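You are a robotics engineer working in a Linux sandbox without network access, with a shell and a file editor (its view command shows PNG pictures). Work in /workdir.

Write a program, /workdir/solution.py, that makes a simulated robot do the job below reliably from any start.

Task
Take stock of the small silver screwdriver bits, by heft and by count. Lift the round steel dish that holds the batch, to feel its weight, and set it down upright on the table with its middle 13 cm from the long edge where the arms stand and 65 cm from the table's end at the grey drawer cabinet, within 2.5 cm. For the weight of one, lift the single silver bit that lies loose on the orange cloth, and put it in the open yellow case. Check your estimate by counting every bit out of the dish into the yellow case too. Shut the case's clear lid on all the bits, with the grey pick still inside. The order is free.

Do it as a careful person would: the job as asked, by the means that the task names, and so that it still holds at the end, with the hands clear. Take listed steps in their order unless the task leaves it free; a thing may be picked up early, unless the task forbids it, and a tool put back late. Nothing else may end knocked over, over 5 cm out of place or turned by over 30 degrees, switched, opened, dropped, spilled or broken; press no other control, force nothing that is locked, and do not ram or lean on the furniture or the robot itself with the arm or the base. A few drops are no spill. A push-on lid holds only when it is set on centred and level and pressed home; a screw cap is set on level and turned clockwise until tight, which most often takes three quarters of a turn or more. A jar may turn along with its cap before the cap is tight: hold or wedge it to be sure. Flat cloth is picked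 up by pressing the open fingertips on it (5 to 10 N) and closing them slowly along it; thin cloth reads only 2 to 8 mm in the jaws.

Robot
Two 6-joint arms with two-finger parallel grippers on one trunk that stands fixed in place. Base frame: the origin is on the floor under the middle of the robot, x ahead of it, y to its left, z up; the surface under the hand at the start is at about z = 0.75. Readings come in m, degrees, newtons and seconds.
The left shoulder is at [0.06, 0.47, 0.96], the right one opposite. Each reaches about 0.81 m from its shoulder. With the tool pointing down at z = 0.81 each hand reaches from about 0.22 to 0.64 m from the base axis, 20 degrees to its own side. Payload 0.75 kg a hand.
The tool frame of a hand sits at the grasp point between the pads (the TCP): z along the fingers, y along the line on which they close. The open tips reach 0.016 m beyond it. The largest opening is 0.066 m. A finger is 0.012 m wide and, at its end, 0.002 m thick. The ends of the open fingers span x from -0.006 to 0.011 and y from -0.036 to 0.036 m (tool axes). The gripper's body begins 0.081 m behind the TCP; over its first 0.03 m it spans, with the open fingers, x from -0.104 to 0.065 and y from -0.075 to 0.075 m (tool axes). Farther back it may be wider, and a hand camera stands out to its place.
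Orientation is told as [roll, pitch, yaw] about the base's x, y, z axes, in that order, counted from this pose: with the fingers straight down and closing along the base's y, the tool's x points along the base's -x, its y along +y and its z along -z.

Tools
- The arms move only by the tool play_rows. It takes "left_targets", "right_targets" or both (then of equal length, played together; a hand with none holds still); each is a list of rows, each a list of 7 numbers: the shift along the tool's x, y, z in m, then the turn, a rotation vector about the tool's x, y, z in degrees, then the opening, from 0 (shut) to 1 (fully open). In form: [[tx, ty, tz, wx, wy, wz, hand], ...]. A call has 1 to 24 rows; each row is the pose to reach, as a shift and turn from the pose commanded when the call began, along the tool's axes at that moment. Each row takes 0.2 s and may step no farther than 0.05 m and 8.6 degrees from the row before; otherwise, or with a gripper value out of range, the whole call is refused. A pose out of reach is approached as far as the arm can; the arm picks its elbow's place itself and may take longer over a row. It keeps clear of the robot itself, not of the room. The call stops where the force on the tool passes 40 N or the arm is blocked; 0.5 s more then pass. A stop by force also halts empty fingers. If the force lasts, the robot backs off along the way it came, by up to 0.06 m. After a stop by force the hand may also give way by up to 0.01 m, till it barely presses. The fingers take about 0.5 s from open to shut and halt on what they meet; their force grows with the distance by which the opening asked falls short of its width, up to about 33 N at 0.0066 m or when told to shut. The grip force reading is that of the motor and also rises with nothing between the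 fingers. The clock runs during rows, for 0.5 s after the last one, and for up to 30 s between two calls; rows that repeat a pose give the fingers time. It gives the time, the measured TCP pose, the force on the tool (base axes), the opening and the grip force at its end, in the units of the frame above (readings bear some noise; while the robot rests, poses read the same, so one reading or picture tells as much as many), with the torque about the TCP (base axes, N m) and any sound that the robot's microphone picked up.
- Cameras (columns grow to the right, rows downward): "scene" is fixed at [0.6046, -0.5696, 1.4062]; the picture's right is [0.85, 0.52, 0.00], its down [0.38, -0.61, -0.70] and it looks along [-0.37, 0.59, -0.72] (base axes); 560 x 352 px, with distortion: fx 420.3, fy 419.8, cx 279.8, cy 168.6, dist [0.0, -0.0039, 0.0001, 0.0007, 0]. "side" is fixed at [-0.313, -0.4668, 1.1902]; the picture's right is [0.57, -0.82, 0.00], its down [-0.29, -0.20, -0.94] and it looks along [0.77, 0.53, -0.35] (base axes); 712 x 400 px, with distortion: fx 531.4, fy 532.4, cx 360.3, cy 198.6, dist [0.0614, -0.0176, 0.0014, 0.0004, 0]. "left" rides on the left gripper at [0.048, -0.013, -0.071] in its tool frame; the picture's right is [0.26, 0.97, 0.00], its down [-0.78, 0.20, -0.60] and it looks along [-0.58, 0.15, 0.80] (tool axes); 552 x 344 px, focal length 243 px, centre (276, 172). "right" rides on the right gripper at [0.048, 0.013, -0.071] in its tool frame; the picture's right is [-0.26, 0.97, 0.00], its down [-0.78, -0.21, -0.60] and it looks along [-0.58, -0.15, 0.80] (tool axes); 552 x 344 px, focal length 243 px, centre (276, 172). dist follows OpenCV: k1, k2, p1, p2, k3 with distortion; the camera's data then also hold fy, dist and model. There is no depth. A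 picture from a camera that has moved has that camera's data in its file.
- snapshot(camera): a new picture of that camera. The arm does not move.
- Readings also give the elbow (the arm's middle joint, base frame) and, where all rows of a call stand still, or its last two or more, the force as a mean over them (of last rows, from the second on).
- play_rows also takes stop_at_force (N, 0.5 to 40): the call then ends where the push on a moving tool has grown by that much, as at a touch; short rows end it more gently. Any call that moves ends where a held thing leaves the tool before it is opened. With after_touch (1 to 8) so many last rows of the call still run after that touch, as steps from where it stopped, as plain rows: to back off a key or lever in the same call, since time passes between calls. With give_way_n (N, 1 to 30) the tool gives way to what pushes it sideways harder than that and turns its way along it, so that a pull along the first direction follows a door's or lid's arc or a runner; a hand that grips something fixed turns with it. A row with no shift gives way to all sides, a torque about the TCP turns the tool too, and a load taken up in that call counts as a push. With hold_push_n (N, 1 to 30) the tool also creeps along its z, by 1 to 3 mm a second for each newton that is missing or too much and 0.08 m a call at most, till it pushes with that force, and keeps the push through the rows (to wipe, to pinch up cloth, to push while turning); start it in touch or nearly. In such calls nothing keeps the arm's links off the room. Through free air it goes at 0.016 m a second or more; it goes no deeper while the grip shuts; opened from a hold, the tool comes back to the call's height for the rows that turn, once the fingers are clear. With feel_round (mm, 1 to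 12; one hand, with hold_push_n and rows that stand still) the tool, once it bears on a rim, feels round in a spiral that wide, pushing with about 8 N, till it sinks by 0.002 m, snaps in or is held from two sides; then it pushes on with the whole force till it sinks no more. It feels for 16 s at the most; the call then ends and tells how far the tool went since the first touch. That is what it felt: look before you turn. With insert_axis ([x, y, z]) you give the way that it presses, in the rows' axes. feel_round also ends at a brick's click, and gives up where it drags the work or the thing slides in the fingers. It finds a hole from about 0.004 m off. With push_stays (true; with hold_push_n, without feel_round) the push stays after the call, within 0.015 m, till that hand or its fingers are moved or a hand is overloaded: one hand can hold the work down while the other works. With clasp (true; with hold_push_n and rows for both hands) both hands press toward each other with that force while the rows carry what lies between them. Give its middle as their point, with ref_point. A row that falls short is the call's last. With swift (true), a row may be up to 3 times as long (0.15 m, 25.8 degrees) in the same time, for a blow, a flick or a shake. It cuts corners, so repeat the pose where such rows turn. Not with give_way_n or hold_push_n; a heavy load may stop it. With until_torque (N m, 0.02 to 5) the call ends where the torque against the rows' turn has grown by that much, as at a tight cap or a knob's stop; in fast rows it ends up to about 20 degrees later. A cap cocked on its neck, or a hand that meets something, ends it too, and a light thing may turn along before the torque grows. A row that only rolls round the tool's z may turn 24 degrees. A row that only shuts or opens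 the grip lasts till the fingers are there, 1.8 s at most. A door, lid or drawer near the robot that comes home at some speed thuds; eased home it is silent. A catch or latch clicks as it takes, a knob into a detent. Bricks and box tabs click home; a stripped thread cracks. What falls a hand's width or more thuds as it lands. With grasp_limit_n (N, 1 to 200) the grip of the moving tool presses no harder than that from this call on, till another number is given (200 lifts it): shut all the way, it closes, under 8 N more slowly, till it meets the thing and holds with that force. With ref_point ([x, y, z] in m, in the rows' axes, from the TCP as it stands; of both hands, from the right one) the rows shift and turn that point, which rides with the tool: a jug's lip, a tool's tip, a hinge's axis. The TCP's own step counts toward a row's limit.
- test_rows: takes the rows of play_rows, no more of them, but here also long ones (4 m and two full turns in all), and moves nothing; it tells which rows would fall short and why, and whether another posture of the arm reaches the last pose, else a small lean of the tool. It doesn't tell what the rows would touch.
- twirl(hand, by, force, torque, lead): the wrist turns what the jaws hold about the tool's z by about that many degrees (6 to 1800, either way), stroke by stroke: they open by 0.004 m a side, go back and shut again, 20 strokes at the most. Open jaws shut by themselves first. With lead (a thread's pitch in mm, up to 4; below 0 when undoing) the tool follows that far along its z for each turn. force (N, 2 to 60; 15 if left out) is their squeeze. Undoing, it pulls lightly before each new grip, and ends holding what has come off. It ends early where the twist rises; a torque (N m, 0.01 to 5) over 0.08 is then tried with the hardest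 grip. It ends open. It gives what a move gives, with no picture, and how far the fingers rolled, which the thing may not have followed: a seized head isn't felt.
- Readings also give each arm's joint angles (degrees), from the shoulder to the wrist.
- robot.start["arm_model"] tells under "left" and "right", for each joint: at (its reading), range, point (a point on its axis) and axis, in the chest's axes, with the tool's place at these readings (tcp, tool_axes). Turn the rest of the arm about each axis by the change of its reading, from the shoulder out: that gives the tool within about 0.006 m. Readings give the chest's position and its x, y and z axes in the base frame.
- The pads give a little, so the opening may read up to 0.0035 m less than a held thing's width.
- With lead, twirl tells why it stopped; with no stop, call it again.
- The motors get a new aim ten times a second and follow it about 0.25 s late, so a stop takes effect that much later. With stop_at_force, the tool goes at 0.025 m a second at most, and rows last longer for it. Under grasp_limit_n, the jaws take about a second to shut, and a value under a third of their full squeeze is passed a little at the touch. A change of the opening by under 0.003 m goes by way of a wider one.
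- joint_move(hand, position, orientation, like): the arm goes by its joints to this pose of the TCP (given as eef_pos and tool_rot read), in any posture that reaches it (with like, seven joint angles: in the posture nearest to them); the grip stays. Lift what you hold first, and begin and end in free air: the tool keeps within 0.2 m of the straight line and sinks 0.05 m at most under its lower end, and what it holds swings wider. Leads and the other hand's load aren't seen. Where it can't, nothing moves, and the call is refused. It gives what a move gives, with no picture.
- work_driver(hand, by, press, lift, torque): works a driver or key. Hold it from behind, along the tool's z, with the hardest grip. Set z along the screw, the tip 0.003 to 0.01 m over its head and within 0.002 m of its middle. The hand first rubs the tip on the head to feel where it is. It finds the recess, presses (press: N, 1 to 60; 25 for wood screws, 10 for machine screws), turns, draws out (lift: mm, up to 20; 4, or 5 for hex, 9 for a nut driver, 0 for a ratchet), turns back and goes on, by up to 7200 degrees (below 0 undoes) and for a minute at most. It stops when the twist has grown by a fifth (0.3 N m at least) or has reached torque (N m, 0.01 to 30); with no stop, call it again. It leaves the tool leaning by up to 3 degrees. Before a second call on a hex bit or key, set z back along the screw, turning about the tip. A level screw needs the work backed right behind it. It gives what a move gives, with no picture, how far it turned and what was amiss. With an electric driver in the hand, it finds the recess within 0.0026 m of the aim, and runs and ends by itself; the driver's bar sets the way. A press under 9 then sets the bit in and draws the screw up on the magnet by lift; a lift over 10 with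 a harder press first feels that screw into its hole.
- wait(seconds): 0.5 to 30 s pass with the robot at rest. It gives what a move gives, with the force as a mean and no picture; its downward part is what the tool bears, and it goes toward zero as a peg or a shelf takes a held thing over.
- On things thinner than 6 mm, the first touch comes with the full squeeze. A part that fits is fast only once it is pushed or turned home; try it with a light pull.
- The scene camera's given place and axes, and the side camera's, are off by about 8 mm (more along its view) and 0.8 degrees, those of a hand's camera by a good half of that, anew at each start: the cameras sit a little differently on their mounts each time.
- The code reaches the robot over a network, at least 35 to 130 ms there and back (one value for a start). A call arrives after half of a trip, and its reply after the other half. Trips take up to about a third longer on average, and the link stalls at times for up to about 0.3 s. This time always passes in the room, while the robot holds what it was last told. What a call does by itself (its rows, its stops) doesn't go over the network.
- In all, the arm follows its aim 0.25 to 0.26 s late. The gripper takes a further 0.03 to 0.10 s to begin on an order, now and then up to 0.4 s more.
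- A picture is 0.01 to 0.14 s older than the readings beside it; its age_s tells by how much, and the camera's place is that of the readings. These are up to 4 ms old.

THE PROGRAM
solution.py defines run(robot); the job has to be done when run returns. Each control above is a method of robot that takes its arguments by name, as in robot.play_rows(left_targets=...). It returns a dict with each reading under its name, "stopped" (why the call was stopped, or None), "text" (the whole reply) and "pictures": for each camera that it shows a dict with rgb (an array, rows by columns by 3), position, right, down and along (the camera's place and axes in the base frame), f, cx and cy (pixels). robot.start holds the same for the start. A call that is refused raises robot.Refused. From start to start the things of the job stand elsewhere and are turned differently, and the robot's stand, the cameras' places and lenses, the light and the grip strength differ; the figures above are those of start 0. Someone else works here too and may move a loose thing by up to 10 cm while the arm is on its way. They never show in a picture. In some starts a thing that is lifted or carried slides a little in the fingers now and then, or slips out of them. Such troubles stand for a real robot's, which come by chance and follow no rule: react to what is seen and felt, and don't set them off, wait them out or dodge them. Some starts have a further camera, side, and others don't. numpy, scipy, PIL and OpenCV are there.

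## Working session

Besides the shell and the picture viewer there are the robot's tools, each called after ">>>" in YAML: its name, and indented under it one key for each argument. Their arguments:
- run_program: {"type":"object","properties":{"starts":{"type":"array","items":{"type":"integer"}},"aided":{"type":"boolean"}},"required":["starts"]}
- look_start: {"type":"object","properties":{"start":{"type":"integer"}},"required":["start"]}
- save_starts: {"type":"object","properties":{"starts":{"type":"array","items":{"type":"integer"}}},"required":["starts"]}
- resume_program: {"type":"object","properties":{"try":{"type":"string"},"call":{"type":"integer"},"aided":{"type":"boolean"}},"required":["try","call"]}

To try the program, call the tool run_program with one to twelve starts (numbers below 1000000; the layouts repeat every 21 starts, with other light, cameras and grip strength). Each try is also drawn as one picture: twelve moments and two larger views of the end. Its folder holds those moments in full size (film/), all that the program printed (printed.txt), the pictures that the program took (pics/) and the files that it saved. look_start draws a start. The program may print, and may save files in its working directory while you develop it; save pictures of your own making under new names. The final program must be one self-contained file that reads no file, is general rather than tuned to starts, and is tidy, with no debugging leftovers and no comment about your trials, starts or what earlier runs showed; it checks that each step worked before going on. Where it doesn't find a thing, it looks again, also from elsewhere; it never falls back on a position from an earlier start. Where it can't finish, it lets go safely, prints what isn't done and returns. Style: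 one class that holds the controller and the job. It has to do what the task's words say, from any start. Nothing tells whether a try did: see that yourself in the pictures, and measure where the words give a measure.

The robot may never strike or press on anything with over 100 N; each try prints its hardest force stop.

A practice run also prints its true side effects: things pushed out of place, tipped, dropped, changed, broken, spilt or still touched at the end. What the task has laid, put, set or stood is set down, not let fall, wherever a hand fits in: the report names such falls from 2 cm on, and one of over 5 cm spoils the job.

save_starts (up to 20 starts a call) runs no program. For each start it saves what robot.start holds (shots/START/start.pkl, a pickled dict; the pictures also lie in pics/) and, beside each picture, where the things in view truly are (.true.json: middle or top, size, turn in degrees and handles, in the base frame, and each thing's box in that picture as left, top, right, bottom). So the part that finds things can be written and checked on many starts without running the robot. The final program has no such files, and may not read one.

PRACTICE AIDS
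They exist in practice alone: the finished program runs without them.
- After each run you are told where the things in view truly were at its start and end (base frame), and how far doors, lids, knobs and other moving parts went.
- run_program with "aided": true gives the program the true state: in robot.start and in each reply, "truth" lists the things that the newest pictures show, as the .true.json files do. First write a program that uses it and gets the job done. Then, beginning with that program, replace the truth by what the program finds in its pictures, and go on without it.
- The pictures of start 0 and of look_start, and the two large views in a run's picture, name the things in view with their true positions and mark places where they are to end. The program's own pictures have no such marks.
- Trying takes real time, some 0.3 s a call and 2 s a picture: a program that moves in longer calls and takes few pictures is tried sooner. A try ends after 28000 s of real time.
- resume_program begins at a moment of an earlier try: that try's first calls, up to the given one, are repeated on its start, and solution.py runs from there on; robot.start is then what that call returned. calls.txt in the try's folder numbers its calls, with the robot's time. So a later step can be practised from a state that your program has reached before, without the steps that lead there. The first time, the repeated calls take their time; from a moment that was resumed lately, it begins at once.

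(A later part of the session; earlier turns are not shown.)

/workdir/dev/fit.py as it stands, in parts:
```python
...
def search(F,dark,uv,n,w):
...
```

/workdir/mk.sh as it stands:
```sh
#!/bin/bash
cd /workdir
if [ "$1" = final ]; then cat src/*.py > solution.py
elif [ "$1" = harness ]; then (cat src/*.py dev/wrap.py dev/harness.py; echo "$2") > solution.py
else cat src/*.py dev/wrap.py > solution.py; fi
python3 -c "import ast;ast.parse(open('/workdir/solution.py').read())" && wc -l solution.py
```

>>> run_program:
  starts: [3,7,9,12,13,14,16,17,20,25]
  aided: true

```text
start 3: the program ran to its end; ended at 390 s after 242 calls; force stops 0; side effects: none; picture: runs/023_start3/film.png
truly, at the start (base frame, m): steel parts dish middle [0.38, -0.25, 0.771], turned -90.0 degrees; driver bit middle [0.316, -0.03, 0.752], turned -90.0 degrees; yellow bit case middle [0.399, -0.06, 0.756], turned -90.0 degrees; driver bit middle [0.396, -0.235, 0.766], turned -90.0 degrees; driver bit middle [0.366, -0.265, 0.766], turned -90.0 degrees; bit case lid middle [0.465, -0.06, 0.786], turned to 125.3 degrees (shut 0.0, open 180.0); plastic opening pick middle [0.393, -0.019, 0.755], turned -90.0 degrees; blue parts tray middle [0.62, -0.27, 0.759], turned -87.0 degrees; dusting brush middle [0.644, -0.469, 0.754], turned -6.0 degrees; hair dryer cord middle [0.626, 0.108, 0.756]
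truly, at the end (base frame, m): steel parts dish middle [0.375, 0.102, 0.771], turned -101.0 degrees; driver bit middle [0.379, -0.086, 0.756], turned 180.0 degrees; yellow bit case middle [0.392, -0.06, 0.756], turned -91.0 degrees; driver bit middle [0.375, -0.11, 0.756], turned 177.0 degrees; driver bit middle [0.407, -0.114, 0.756], turned 180.0 degrees; bit case lid middle [0.393, -0.06, 0.766], turned to -0.0 degrees (shut 0.0, open 180.0); dryer heat switch middle [0.599, 0.487, 0.798], slid to -0.0 (shut 0.0, open 0.009); dusting brush middle [0.644, -0.469, 0.754], turned -6.0 degrees; blue parts tray middle [0.62, -0.27, 0.759], turned -87.0 degrees
truly, parts that move: bit case lid turns from 0 (shut) to 180 (open) degrees: 125.3 at the start, -0 to 125.4 on the way, -0 at the end; dryer heat switch slides from 0 (shut) to 9 (open) mm: -0 at the start, -0 to -0 on the way, -0 at the end; socket box switch turns from -12 (shut) to 12 (open) degrees: 12 at the start, 12 to 12 on the way, 12 at the end
HARNESS bit [-16.  68.] 5
One bit weighs 0.6 N; the joints tell no finer than about 1 N.
put [0.294 0.046] [95. -1. -3.]
One bit weighs 0.0 N; the joints tell no finer than about 1 N.
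The dish with its batch weighs about 2.9 N.
By count the batch is 2 bits; 3 bits in all are seen in the case.

start 7: the program ran to its end; ended at 333 s after 200 calls; force stops 0; side effects: none; picture: runs/023_start7/film.png
truly, at the start (base frame, m): steel parts dish middle [0.33, -0.15, 0.771], turned -90.0 degrees; orange work table top [0.64, 0.473, 0.75], turned -90.0 degrees; driver bit middle [0.266, 0.07, 0.752], turned -90.0 degrees; yellow bit case middle [0.349, 0.04, 0.756], turned -90.0 degrees; driver bit middle [0.346, -0.135, 0.766], turned -90.0 degrees; driver bit middle [0.316, -0.165, 0.766], turned -90.0 degrees; bit case lid middle [0.415, 0.04, 0.786], turned to 125.3 degrees (shut 0.0, open 180.0); plastic opening pick middle [0.343, 0.081, 0.755], turned -90.0 degrees; blue parts tray middle [0.57, -0.17, 0.759], turned -87.0 degrees; hair dryer cord middle [0.576, 0.208, 0.756]; dusting brush middle [0.594, -0.369, 0.754], turned -6.0 degrees
truly, at the end (base frame, m): steel parts dish middle [0.321, 0.203, 0.771], turned -88.0 degrees; orange work table top [0.64, 0.473, 0.75], turned -90.0 degrees; driver bit middle [0.338, 0.014, 0.756], turned 1.0 degrees; yellow bit case middle [0.348, 0.043, 0.756], turned -90.0 degrees; driver bit middle [0.368, -0.01, 0.756], turned 0.0 degrees; driver bit middle [0.337, -0.008, 0.756], turned 1.0 degrees; bit case lid middle [0.349, 0.043, 0.766], turned to 0.1 degrees (shut 0.0, open 180.0); dusting brush middle [0.594, -0.369, 0.754], turned -6.0 degrees; plastic opening pick middle [0.342, 0.083, 0.755], turned -91.0 degrees; hair dryer middle [0.595, 0.631, 0.792], turned -99.0 degrees; hair dryer cord middle [0.576, 0.208, 0.756]; blue parts tray middle [0.57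, -0.17, 0.759], turned -87.0 degrees
truly, parts that move: bit case lid turns from 0 (shut) to 180 (open) degrees: 125.3 at the start, 0.1 to 125.6 on the way, 0.1 at the end; dryer heat switch slides from 0 (shut) to 9 (open) mm: -0 at the start, -0 to -0 on the way, -0 at the end; dryer power switch slides from 0 (shut) to 9 (open) mm: -0 at the start, -0 to -0 on the way, -0 at the end; socket box switch turns from -12 (shut) to 12 (open) degrees: 12 at the start, 12 to 12 on the way, 12 at the end
HARNESS bit [-39. -50.] 5
One bit weighs 0.0 N; the joints tell no finer than about 1 N.
put [0.225 0.015] [-45.   0.  15.]
One bit weighs 0.0 N; the joints tell no finer than about 1 N.
The dish with its batch weighs about 2.8 N.
By count the batch is 2 bits; 3 bits in all are seen in the case.

start 9: the program ran to its end; ended at 349 s after 211 calls; force stops 0; side effects: none; picture: runs/023_start9/film.png
truly, at the start (base frame, m): steel parts dish middle [0.33, -0.15, 0.771], turned -90.0 degrees; driver bit middle [0.266, 0.07, 0.752], turned -90.0 degrees; yellow bit case middle [0.349, 0.04, 0.756], turned -90.0 degrees; driver bit middle [0.346, -0.135, 0.766], turned -90.0 degrees; driver bit middle [0.316, -0.165, 0.766], turned -90.0 degrees; bit case lid middle [0.415, 0.04, 0.786], turned to 125.3 degrees (shut 0.0, open 180.0); plastic opening pick middle [0.343, 0.081, 0.755], turned -90.0 degrees; blue parts tray middle [0.57, -0.17, 0.759], turned -87.0 degrees
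truly, at the end (base frame, m): steel parts dish middle [0.318, 0.2, 0.771], turned -91.0 degrees; driver bit middle [0.334, 0.018, 0.756], turned 1.0 degrees; yellow bit case middle [0.346, 0.045, 0.756], turned -89.0 degrees; driver bit middle [0.334, -0.004, 0.756], turned 0.0 degrees; driver bit middle [0.363, -0.008, 0.756], turned -1.0 degrees; bit case lid middle [0.347, 0.045, 0.766], turned to 0.1 degrees (shut 0.0, open 180.0); dusting brush middle [0.594, -0.369, 0.754], turned -6.0 degrees; plastic opening pick middle [0.34, 0.085, 0.755], turned -89.0 degrees; hair dryer cord middle [0.576, 0.208, 0.756]; hair dryer middle [0.595, 0.631, 0.792], turned -99.0 degrees
truly, parts that move: bit case lid turns from 0 (shut) to 180 (open) degrees: 125.3 at the start, 0.1 to 125.6 on the way, 0.1 at the end; dryer heat switch slides from 0 (shut) to 9 (open) mm: -0 at the start, -0 to -0 on the way, -0 at the end; dryer power switch slides from 0 (shut) to 9 (open) mm: -0 at the start, -0 to -0 on the way, -0 at the end; socket box switch turns from -12 (shut) to 12 (open) degrees: 12 at the start, 12 to 12 on the way, 12 at the end
HARNESS bit [  8. -83.] -22
One bit weighs 0.1 N; the joints tell no finer than about 1 N.
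put [ 0.262 -0.009] [-112.    0.    0.]
One bit weighs 0.8 N; the joints tell no finer than about 1 N.
The dish with its batch weighs about 2.6 N.
By count the batch is 2 bits; 3 bits in all are seen in the case.

start 12: the program ran to its end; ended at 331 s after 210 calls; force stops 0; side effects: none; picture: runs/023_start12/film.png
truly, at the start (base frame, m): steel parts dish middle [0.33, -0.15, 0.771], turned -90.0 degrees; driver bit middle [0.266, 0.07, 0.752], turned -90.0 degrees; yellow bit case middle [0.349, 0.04, 0.756], turned -90.0 degrees; driver bit middle [0.346, -0.135, 0.766], turned -90.0 degrees; driver bit middle [0.316, -0.165, 0.766], turned -90.0 degrees; bit case lid middle [0.415, 0.04, 0.786], turned to 125.3 degrees (shut 0.0, open 180.0); plastic opening pick middle [0.343, 0.081, 0.755], turned -90.0 degrees; hair dryer cord middle [0.576, 0.208, 0.756]; blue parts tray middle [0.57, -0.17, 0.759], turned -87.0 degrees
truly, at the end (base frame, m): steel parts dish middle [0.324, 0.201, 0.771], turned -82.0 degrees; orange work table top [0.64, 0.473, 0.75], turned -90.0 degrees; driver bit middle [0.339, 0.008, 0.756], turned 6.0 degrees; yellow bit case middle [0.346, 0.034, 0.756], turned -89.0 degrees; driver bit middle [0.335, -0.014, 0.756], turned 0.0 degrees; driver bit middle [0.364, -0.017, 0.756], turned 2.0 degrees; bit case lid middle [0.347, 0.034, 0.766], turned to 0.0 degrees (shut 0.0, open 180.0); dryer heat switch middle [0.549, 0.587, 0.798], slid to -0.0 (shut 0.0, open 0.009); dusting brush middle [0.594, -0.369, 0.754], turned -6.0 degrees; hair dryer cord middle [0.576, 0.208, 0.756]; plastic opening pick middle [0.339, 0.076, 0.755], turned -88.0 degrees; hair dryer middle [0.595, 0.631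, 0.792], turned -99.0 degrees
truly, parts that move: bit case lid turns from 0 (shut) to 180 (open) degrees: 125.3 at the start, 0 to 125.6 on the way, 0 at the end; dryer heat switch slides from 0 (shut) to 9 (open) mm: -0 at the start, -0 to -0 on the way, -0 at the end; dryer power switch slides from 0 (shut) to 9 (open) mm: -0 at the start, -0 to -0 on the way, -0 at the end; socket box switch turns from -12 (shut) to 12 (open) degrees: 12 at the start, 12 to 12 on the way, 12 at the end
HARNESS bit [-31.  57.] 29
One bit weighs 0.0 N; the joints tell no finer than about 1 N.
put [0.235 0.124] [-61.   0.   0.]
One bit weighs 0.2 N; the joints tell no finer than about 1 N.
The dish with its batch weighs about 3.3 N.
By count the batch is 2 bits; 3 bits in all are seen in the case.

start 13: the program ran to its end; ended at 340 s after 217 calls; force stops 0; side effects: none; picture: runs/023_start13/film.png
truly, at the start (base frame, m): steel parts dish middle [0.38, -0.15, 0.771], turned -90.0 degrees; orange work table top [0.69, 0.472, 0.75], turned -90.0 degrees; driver bit middle [0.316, 0.07, 0.752], turned -90.0 degrees; yellow bit case middle [0.399, 0.04, 0.756], turned -90.0 degrees; driver bit middle [0.396, -0.135, 0.766], turned -90.0 degrees; driver bit middle [0.366, -0.165, 0.766], turned -90.0 degrees; bit case lid middle [0.465, 0.04, 0.786], turned to 125.3 degrees (shut 0.0, open 180.0); plastic opening pick middle [0.393, 0.081, 0.755], turned -90.0 degrees; hair dryer cord middle [0.626, 0.208, 0.756]; blue parts tray middle [0.62, -0.17, 0.759], turned -87.0 degrees
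truly, at the end (base frame, m): steel parts dish middle [0.372, 0.202, 0.771], turned -84.0 degrees; orange work table top [0.69, 0.472, 0.75], turned -90.0 degrees; driver bit middle [0.384, 0.018, 0.756], turned 1.0 degrees; yellow bit case middle [0.394, 0.045, 0.756], turned -89.0 degrees; driver bit middle [0.383, -0.005, 0.756], turned 1.0 degrees; driver bit middle [0.412, -0.007, 0.756], turned 5.0 degrees; bit case lid middle [0.395, 0.045, 0.766], turned to 0.1 degrees (shut 0.0, open 180.0); dryer heat switch middle [0.599, 0.587, 0.798], slid to -0.0 (shut 0.0, open 0.009); dryer power switch middle [0.626, 0.583, 0.808], slid to -0.0 (shut 0.0, open 0.009); plastic opening pick middle [0.388, 0.086, 0.755], turned -90.0 degrees; dusting brush middle [0.644, -0.37, 0.754], turned -6.0 degrees
truly, parts that move: bit case lid turns from 0 (shut) to 180 (open) degrees: 125.3 at the start, 0.1 to 126.1 on the way, 0.1 at the end; dryer heat switch slides from 0 (shut) to 9 (open) mm: -0 at the start, -0 to -0 on the way, -0 at the end; dryer power switch slides from 0 (shut) to 9 (open) mm: -0 at the start, -0 to -0 on the way, -0 at the end; socket box switch turns from -12 (shut) to 12 (open) degrees: 12 at the start, 12 to 12 on the way, 12 at the end
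HARNESS bit [-83.  42.] 53
One bit weighs 0.0 N; the joints tell no finer than about 1 N.
put [0.227 0.108] [-37.   0.   0.]
One bit weighs 0.5 N; the joints tell no finer than about 1 N.
The dish with its batch weighs about 2.9 N.
By count the batch is 2 bits; 3 bits in all are seen in the case.

start 14: the program ran to its end; ended at 342 s after 216 calls; force stops 0; side effects: none; picture: runs/023_start14/film.png
truly, at the start (base frame, m): steel parts dish middle [0.33, -0.25, 0.771], turned -90.0 degrees; orange work table top [0.64, 0.373, 0.75], turned -90.0 degrees; driver bit middle [0.266, -0.03, 0.752], turned -90.0 degrees; yellow bit case middle [0.349, -0.06, 0.756], turned -90.0 degrees; driver bit middle [0.346, -0.235, 0.766], turned -90.0 degrees; driver bit middle [0.316, -0.265, 0.766], turned -90.0 degrees; bit case lid middle [0.415, -0.06, 0.786], turned to 125.3 degrees (shut 0.0, open 180.0); plastic opening pick middle [0.343, -0.019, 0.755], turned -90.0 degrees; hair dryer cord middle [0.576, 0.108, 0.756]; blue parts tray middle [0.57, -0.27, 0.759], turned -87.0 degrees; dusting brush middle [0.594, -0.469, 0.754], turned -6.0 degrees; spare memory module middle [0.73, -0.39, 0.752], turned -102.0 degrees
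truly, at the end (base frame, m): steel parts dish middle [0.326, 0.103, 0.771], turned -100.0 degrees; orange work table top [0.64, 0.373, 0.75], turned -90.0 degrees; driver bit middle [0.338, -0.09, 0.756], turned 179.0 degrees; yellow bit case middle [0.351, -0.064, 0.756], turned -91.0 degrees; driver bit middle [0.337, -0.114, 0.756], turned 180.0 degrees; driver bit middle [0.361, -0.115, 0.758], turned -178.0 degrees; bit case lid middle [0.352, -0.064, 0.766], turned to 0.0 degrees (shut 0.0, open 180.0); dryer heat switch middle [0.549, 0.487, 0.798], slid to -0.0 (shut 0.0, open 0.009); dryer power switch middle [0.576, 0.483, 0.808], slid to -0.0 (shut 0.0, open 0.009); blue parts tray middle [0.57, -0.27, 0.759], turned -87.0 degrees; dusting brush middle [0.594, -0.469, 0.754], turned -6.0 degrees; hair dryer middle [0.595, 0.531, 0.792], turned -99.0 degrees
truly, parts that move: bit case lid turns from 0 (shut) to 180 (open) degrees: 125.3 at the start, 0 to 125.4 on the way, 0 at the end; dryer heat switch slides from 0 (shut) to 9 (open) mm: -0 at the start, -0 to -0 on the way, -0 at the end; dryer power switch slides from 0 (shut) to 9 (open) mm: -0 at the start, -0 to -0 on the way, -0 at the end; socket box switch turns from -12 (shut) to 12 (open) degrees: 12 at the start, 12 to 12 on the way, 12 at the end
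HARNESS bit [ 17. -53.] 33
One bit weighs 0.0 N; the joints tell no finer than about 1 N.
put [ 0.277 -0.089] [123.   0.   0.]
One bit weighs 0.5 N; the joints tell no finer than about 1 N.
The dish with its batch weighs about 2.5 N.
By count the batch is 2 bits; 3 bits in all are seen in the case.

start 16: the program ran to its end; ended at 341 s after 211 calls; force stops 0; side effects: none; picture: runs/023_start16/film.png
truly, at the start (base frame, m): steel parts dish middle [0.33, -0.1, 0.771], turned -90.0 degrees; orange work table top [0.64, 0.522, 0.75], turned -90.0 degrees; driver bit middle [0.266, 0.12, 0.752], turned -90.0 degrees; yellow bit case middle [0.349, 0.09, 0.756], turned -90.0 degrees; driver bit middle [0.346, -0.085, 0.766], turned -90.0 degrees; driver bit middle [0.316, -0.115, 0.766], turned -90.0 degrees; bit case lid middle [0.415, 0.09, 0.786], turned to 125.3 degrees (shut 0.0, open 180.0); plastic opening pick middle [0.343, 0.131, 0.755], turned -90.0 degrees; blue parts tray middle [0.57, -0.12, 0.759], turned -87.0 degrees; dusting brush middle [0.594, -0.319, 0.754], turned -6.0 degrees; hair dryer cord middle [0.576, 0.258, 0.756]
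truly, at the end (base frame, m): steel parts dish middle [0.322, 0.253, 0.771], turned -86.0 degrees; driver bit middle [0.34, 0.064, 0.756], turned 0.0 degrees; yellow bit case middle [0.347, 0.091, 0.756], turned -90.0 degrees; driver bit middle [0.336, 0.042, 0.756], turned 0.0 degrees; driver bit middle [0.364, 0.04, 0.756], turned 2.0 degrees; bit case lid middle [0.348, 0.091, 0.766], turned to 0.0 degrees (shut 0.0, open 180.0); plastic opening pick middle [0.341, 0.134, 0.755], turned -90.0 degrees; dusting brush middle [0.594, -0.319, 0.754], turned -6.0 degrees; hair dryer cord middle [0.576, 0.258, 0.756]
truly, parts that move: bit case lid turns from 0 (shut) to 180 (open) degrees: 125.3 at the start, 0 to 125.8 on the way, 0 at the end; dryer heat switch slides from 0 (shut) to 9 (open) mm: -0 at the start, -0 to -0 on the way, -0 at the end; dryer power switch slides from 0 (shut) to 9 (open) mm: -0 at the start, -0 to -0 on the way, -0 at the end; socket box switch turns from -12 (shut) to 12 (open) degrees: 12 at the start, 12 to 12 on the way, 12 at the end
HARNESS bit [29. 70.] -83
One bit weighs 0.0 N; the joints tell no finer than about 1 N.
put [0.292 0.189] [7. 0. 0.]
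One bit weighs 0.0 N; the joints tell no finer than about 1 N.
The dish with its batch weighs about 2.0 N.
By count the batch is 2 bits; 3 bits in all are seen in the case.

start 17: the program ran to its end; ended at 433 s after 257 calls; force stops 0; side effects: none; picture: runs/023_start17/film.png
truly, at the start (base frame, m): steel parts dish middle [0.33, -0.15, 0.771], turned -90.0 degrees; driver bit middle [0.266, 0.07, 0.752], turned -90.0 degrees; yellow bit case middle [0.349, 0.04, 0.756], turned -90.0 degrees; driver bit middle [0.346, -0.135, 0.766], turned -90.0 degrees; driver bit middle [0.316, -0.165, 0.766], turned -90.0 degrees; bit case lid middle [0.415, 0.04, 0.786], turned to 125.3 degrees (shut 0.0, open 180.0); plastic opening pick middle [0.343, 0.081, 0.755], turned -90.0 degrees; hair dryer cord middle [0.576, 0.208, 0.756]; blue parts tray middle [0.57, -0.17, 0.759], turned -87.0 degrees; slim disc drive middle [0.731, 0.393, 0.777], turned -94.0 degrees
truly, at the end (base frame, m): steel parts dish middle [0.317, 0.196, 0.771], turned -81.0 degrees; driver bit middle [0.338, 0.016, 0.756], turned -3.0 degrees; yellow bit case middle [0.347, 0.04, 0.756], turned -90.0 degrees; driver bit middle [0.366, -0.013, 0.756], turned 0.0 degrees; driver bit middle [0.342, -0.009, 0.756], turned 0.0 degrees; bit case lid middle [0.348, 0.04, 0.766], turned to 0.0 degrees (shut 0.0, open 180.0); dusting brush middle [0.594, -0.369, 0.754], turned -6.0 degrees; plastic opening pick middle [0.341, 0.082, 0.755], turned -90.0 degrees; hair dryer cord middle [0.576, 0.208, 0.756]; hair dryer middle [0.595, 0.631, 0.792], turned -99.0 degrees
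truly, parts that move: bit case lid turns from 0 (shut) to 180 (open) degrees: 125.3 at the start, 0 to 126 on the way, 0 at the end; dryer heat switch slides from 0 (shut) to 9 (open) mm: -0 at the start, -0 to -0 on the way, -0 at the end; dryer power switch slides from 0 (shut) to 9 (open) mm: -0 at the start, -0 to -0 on the way, -0 at the end; socket box switch turns from -12 (shut) to 12 (open) degrees: 12 at the start, 12 to 12 on the way, 12 at the end
HARNESS bit [-54.  -5.] -55
One bit weighs 0.4 N; the joints tell no finer than about 1 N.
put [0.208 0.063] [-145.    0.  -30.]
One bit weighs 0.2 N; the joints tell no finer than about 1 N.
slipped at 136 heft_dish/carry_dish/weigh
The dish with its batch weighs about 3.9 N.
By count the batch is 2 bits; 3 bits in all are seen in the case.

start 20: the program ran to its end; ended at 322 s after 208 calls; force stops 0; side effects: none; picture: runs/023_start20/film.png
truly, at the start (base frame, m): steel parts dish middle [0.33, -0.1, 0.771], turned -90.0 degrees; driver bit middle [0.266, 0.12, 0.752], turned -90.0 degrees; yellow bit case middle [0.349, 0.09, 0.756], turned -90.0 degrees; driver bit middle [0.346, -0.085, 0.766], turned -90.0 degrees; driver bit middle [0.316, -0.115, 0.766], turned -90.0 degrees; bit case lid middle [0.415, 0.09, 0.786], turned to 125.3 degrees (shut 0.0, open 180.0); plastic opening pick middle [0.343, 0.131, 0.755], turned -90.0 degrees; hair dryer cord middle [0.576, 0.258, 0.756]; blue parts tray middle [0.57, -0.12, 0.759], turned -87.0 degrees; dusting brush middle [0.594, -0.319, 0.754], turned -6.0 degrees
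truly, at the end (base frame, m): steel parts dish middle [0.322, 0.246, 0.771], turned -87.0 degrees; orange work table top [0.64, 0.523, 0.75], turned -90.0 degrees; driver bit middle [0.338, 0.064, 0.756], turned 0.0 degrees; yellow bit case middle [0.349, 0.089, 0.756], turned -90.0 degrees; driver bit middle [0.361, 0.039, 0.756], turned 1.0 degrees; driver bit middle [0.338, 0.043, 0.756], turned 1.0 degrees; bit case lid middle [0.35, 0.089, 0.766], turned to 0.0 degrees (shut 0.0, open 180.0); plastic opening pick middle [0.343, 0.131, 0.755], turned -90.0 degrees; dusting brush middle [0.594, -0.319, 0.754], turned -6.0 degrees; hair dryer cord middle [0.576, 0.258, 0.756]
truly, parts that move: bit case lid turns from 0 (shut) to 180 (open) degrees: 125.3 at the start, 0 to 125.5 on the way, 0 at the end; dryer heat switch slides from 0 (shut) to 9 (open) mm: -0 at the start, -0 to -0 on the way, -0 at the end; socket box switch turns from -12 (shut) to 12 (open) degrees: 12 at the start, 12 to 12 on the way, 12 at the end
HARNESS bit [-10. -75.] 52
One bit weighs 0.3 N; the joints tell no finer than about 1 N.
put [0.257 0.047] [-38.   0.   0.]
One bit weighs 0.0 N; the joints tell no finer than about 1 N.
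The dish with its batch weighs about 2.6 N.
By count the batch is 2 bits; 3 bits in all are seen in the case.

start 25: the program ran to its end; ended at 388 s after 247 calls; force stops 0; side effects: none; picture: runs/023_start25/film.png
truly, at the start (base frame, m): steel parts dish middle [0.38, -0.1, 0.771], turned -90.0 degrees; orange work table top [0.69, 0.522, 0.75], turned -90.0 degrees; driver bit middle [0.316, 0.12, 0.752], turned -90.0 degrees; yellow bit case middle [0.399, 0.09, 0.756], turned -90.0 degrees; driver bit middle [0.396, -0.085, 0.766], turned -90.0 degrees; driver bit middle [0.366, -0.115, 0.766], turned -90.0 degrees; bit case lid middle [0.465, 0.09, 0.786], turned to 125.3 degrees (shut 0.0, open 180.0); plastic opening pick middle [0.393, 0.131, 0.755], turned -90.0 degrees; hair dryer cord middle [0.626, 0.258, 0.756]; blue parts tray middle [0.62, -0.12, 0.759], turned -87.0 degrees; slim disc drive middle [0.781, 0.443, 0.777], turned -94.0 degrees; dryer heat switch middle [0.599, 0.637, 0.798], slid to -0.0 (shut 0.0, open 0.009); dryer power switch middle [0.626, 0.633, 0.808], slid to -0.0 (shut 0.0, open 0.009)
truly, at the end (base frame, m): steel parts dish middle [0.374, 0.248, 0.771], turned -83.0 degrees; orange work table top [0.69, 0.522, 0.75], turned -90.0 degrees; driver bit middle [0.389, 0.063, 0.756], turned 3.0 degrees; yellow bit case middle [0.397, 0.091, 0.756], turned -89.0 degrees; driver bit middle [0.385, 0.043, 0.756], turned 0.0 degrees; driver bit middle [0.417, 0.037, 0.756], turned 0.0 degrees; bit case lid middle [0.398, 0.091, 0.766], turned to 0.0 degrees (shut 0.0, open 180.0); plastic opening pick middle [0.391, 0.131, 0.755], turned -89.0 degrees; dryer heat switch middle [0.599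, 0.637, 0.798], slid to -0.0 (shut 0.0, open 0.009); dryer power switch middle [0.626, 0.633, 0.808], slid to -0.0 (shut 0.0, open 0.009); hair dryer cord middle [0.626, 0.258, 0.756]
truly, parts that move: bit case lid turns from 0 (shut) to 180 (open) degrees: 125.3 at the start, 0 to 125.7 on the way, 0 at the end; dryer heat switch slides from 0 (shut) to 9 (open) mm: -0 at the start, -0 to -0 on the way, -0 at the end; dryer power switch slides from 0 (shut) to 9 (open) mm: -0 at the start, -0 to -0 on the way, -0 at the end; socket box switch turns from -12 (shut) to 12 (open) degrees: 12 at the start, 12 to 12 on the way, 12 at the end
HARNESS bit [ -8. -53.] -45
One bit weighs 0.2 N; the joints tell no finer than about 1 N.
put [0.306 0.063] [-135.    0.    0.]
One bit weighs 0.0 N; the joints tell no finer than about 1 N.
The dish with its batch weighs about 2.7 N.
By count the batch is 2 bits; 3 bits in all are seen in the case.
```

```bash
cd /workdir && grep -E "heft_dish|SLIP" runs/023_start17/out.txt | cut -c1-210 | sed -n 9,26p; grep -l -E "slipped at .*carry_dish" runs/*/printed.txt; awk 'length>120{print FILENAME": "FNR}' src/*.py
```

```text
131 heft_dish/carry_dish l t 224.4 to [299.3, -78.5, 801.1] [22.0, -25.0, 0.0] err [1.2, -0.2, -0.3] gap 0.0299 Fz 2.3  
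132 heft_dish/carry_dish l t 225.8 to [304.1, -90.3, 773.9] [22.0, -25.0, 0.0] err [0.6, 1.8, -1.3] gap 0.0299 Fz 4.2  
134 heft_dish/carry_dish l t 228.8 to [304.1, -90.3, 815.9] [22.0, -25.0, 0.0] err [-1.8, 5.7, -12.6] gap 0.0031 Fz -11.8 HOLD top 0.816 
135 heft_dish/carry_dish l t 230.1 to [304.1, -90.3, 829.9] [22.0, -25.0, 0.0] err [-0.4, -1.5, 2.7] gap 0.0024 Fz -10.1 HOLD top 0.830 
   SLIPPED 136 stopped in row 4 (left hand): the held thing left the tool; the commanded pose is now the measured one None
138 heft_dish/carry_dish l t 234.1 to [295.5, -72.4, 904.9] [22.0, -27.0, -0.0] err [1.0, -4.3, 11.8] gap 0.0252 Fz -1.6  
139 heft_dish/inspect/look_at/travel l t 237.3 to [264.5, -130.7, 865.0] [-22.0, -13.0, -11.0] err [-1.2, -0.2, 0.0] gap 0.066 Fz -3.1  
140 heft_dish/inspect/look_at l LOOK  case [349.3, 33.6] 0.1 T[349.0, 35.0] dish [319.9, -147.1] T[321.0, -146.0] 
141 heft_dish/inspect/look_at/travel l t 240.6 to [292.7, -82.6, 850.0] [-67.0, 0.0, -11.0] err [0.2, 0.8, -2.3] gap 0.066 Fz -3.5  
142 heft_dish/inspect/look_at l LOOK  case [349.5, 34.1] 0.2 T[349.0, 35.0] dish [319.8, -147.3] T[321.0, -146.0] 
143 heft_dish/inspect/look_at/travel l t 243.6 to [346.2, -82.5, 845.0] [-112.0, 11.0, -10.0] err [-0.8, -0.9, 0.1] gap 0.066 Fz 2.1  
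144 heft_dish/inspect/look_at l LOOK  dish [319.8, -147.2] T[321.0, -146.0] 
146 heft_dish/carry_dish/travel l t 250.0 to [277.8, -43.3, 873.6] [22.0, -25.0, 0.0] err [0.1, -1.7, 3.5] gap 0.066 Fz -1.8  
147 heft_dish/carry_dish l LOOK  case [349.7, 34.2] 0.1 T[349.0, 35.0] dish [319.7, -147.0] T[321.0, -146.0] 
148 heft_dish/carry_dish/travel l t 252.5 to [287.2, -66.6, 819.2] [22.0, -25.0, 0.0] err [-3.2, -1.7, -0.2] gap 0.066 Fz 2.4  
149 heft_dish/carry_dish l LOOK  case [349.8, 33.8] 0.2 T[349.0, 35.0] dish [319.7, -147.0] T[321.0, -146.0] 
150 heft_dish/carry_dish/weigh l t 255.1 to [284.0, -68.1, 830.9] [22.0, -25.0, 0.0] err [-0.2, 1.4, -3.2] gap 0.066 Fz -8.2  
151 heft_dish/carry_dish/weigh l t 256.9 to [284.0, -68.1, 818.9] [22.0, -25.0, 0.0] err [1.8, -2.1, 2.0] gap 0.066 Fz 5.4  
runs/014_start4/printed.txt
runs/023_start17/printed.txt
```

```bash
cd /workdir && ./mk.sh final && python3 - <<'E'
import ast,re,collections
s=open('solution.py').read();t=ast.parse(s)
names=collections.Counter(re.findall(r'[A-Za-z_]\w*',s))
defs=[n.name for n in ast.walk(t) if isinstance(n,(ast.FunctionDef,ast.ClassDef))]
for n in t.body:
    if isinstance(n,ast.Assign): defs+=[x.id for x in ast.walk(n.targets[0]) if isinstance(x,ast.Name)]
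    if isinstance(n,(ast.Import,ast.ImportFrom)): defs+=[(a.asname or a.name) for a in n.names]
defs+=[n.attr for n in ast.walk(t) if isinstance(n,ast.Attribute) and isinstance(n.ctx,ast.Store)]
print('unused:',sorted({d for d in defs if names[d]<2}))
print('long:',[i+1 for i,l in enumerate(s.splitlines()) if len(l)>120], 'trailing:',[i+1 for i,l in enumerate(s.splitlines()) if l!=l.rstrip()])
print('suspicious:',[(i+1,l.strip()[:90]) for i,l in enumerate(s.splitlines()) if re.search(r'\bopen\(|pickle|truth|TODO|debug|trial|imwrite|start \d|earlier|harness|\bprint\(',l)])
E
sed -n 244,252p solution.py; tail -5 solution.py; cp solution.py cache/final_v1.py
```

```text
1269 solution.py
unused: ['__init__']
long: [] trailing: []
suspicious: [(971, 'print(f"Not done: taking the {hand} hand away ({reason}).")'), (1033, 'print(f"One bit weighs {max(self.weigh(hand) - tare, 0):.1f} N; the joints tell no finer t'), (1117, 'print(f"By count the batch is {self.batch} bits; {len(self.stowed)} bits in all are seen i'), (1119, 'print(f"Not done: {missing} of the bits could not be found again.")'), (1181, 'print(f"The dish with its batch weighs about {self.weigh(hand) - tare:.1f} N.")'), (1251, 'print(f"Not done: {name} ({reason}).")'), (1263, 'print("Not done: shutting the lid (bits may still be in the dish).")')]
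        peak = peak_of(best)
        found.append(np.r_[places[peak], angle[peak], best[peak]])
        best[(np.abs(to_local(found[-1], places)) < [0.019, 0.0055]).all(-1)] = 0
    return found


class Stocktaker:
    """Controller, eyes and job."""

        self.let_go()


def run(robot):
    Stocktaker(robot).work()
```

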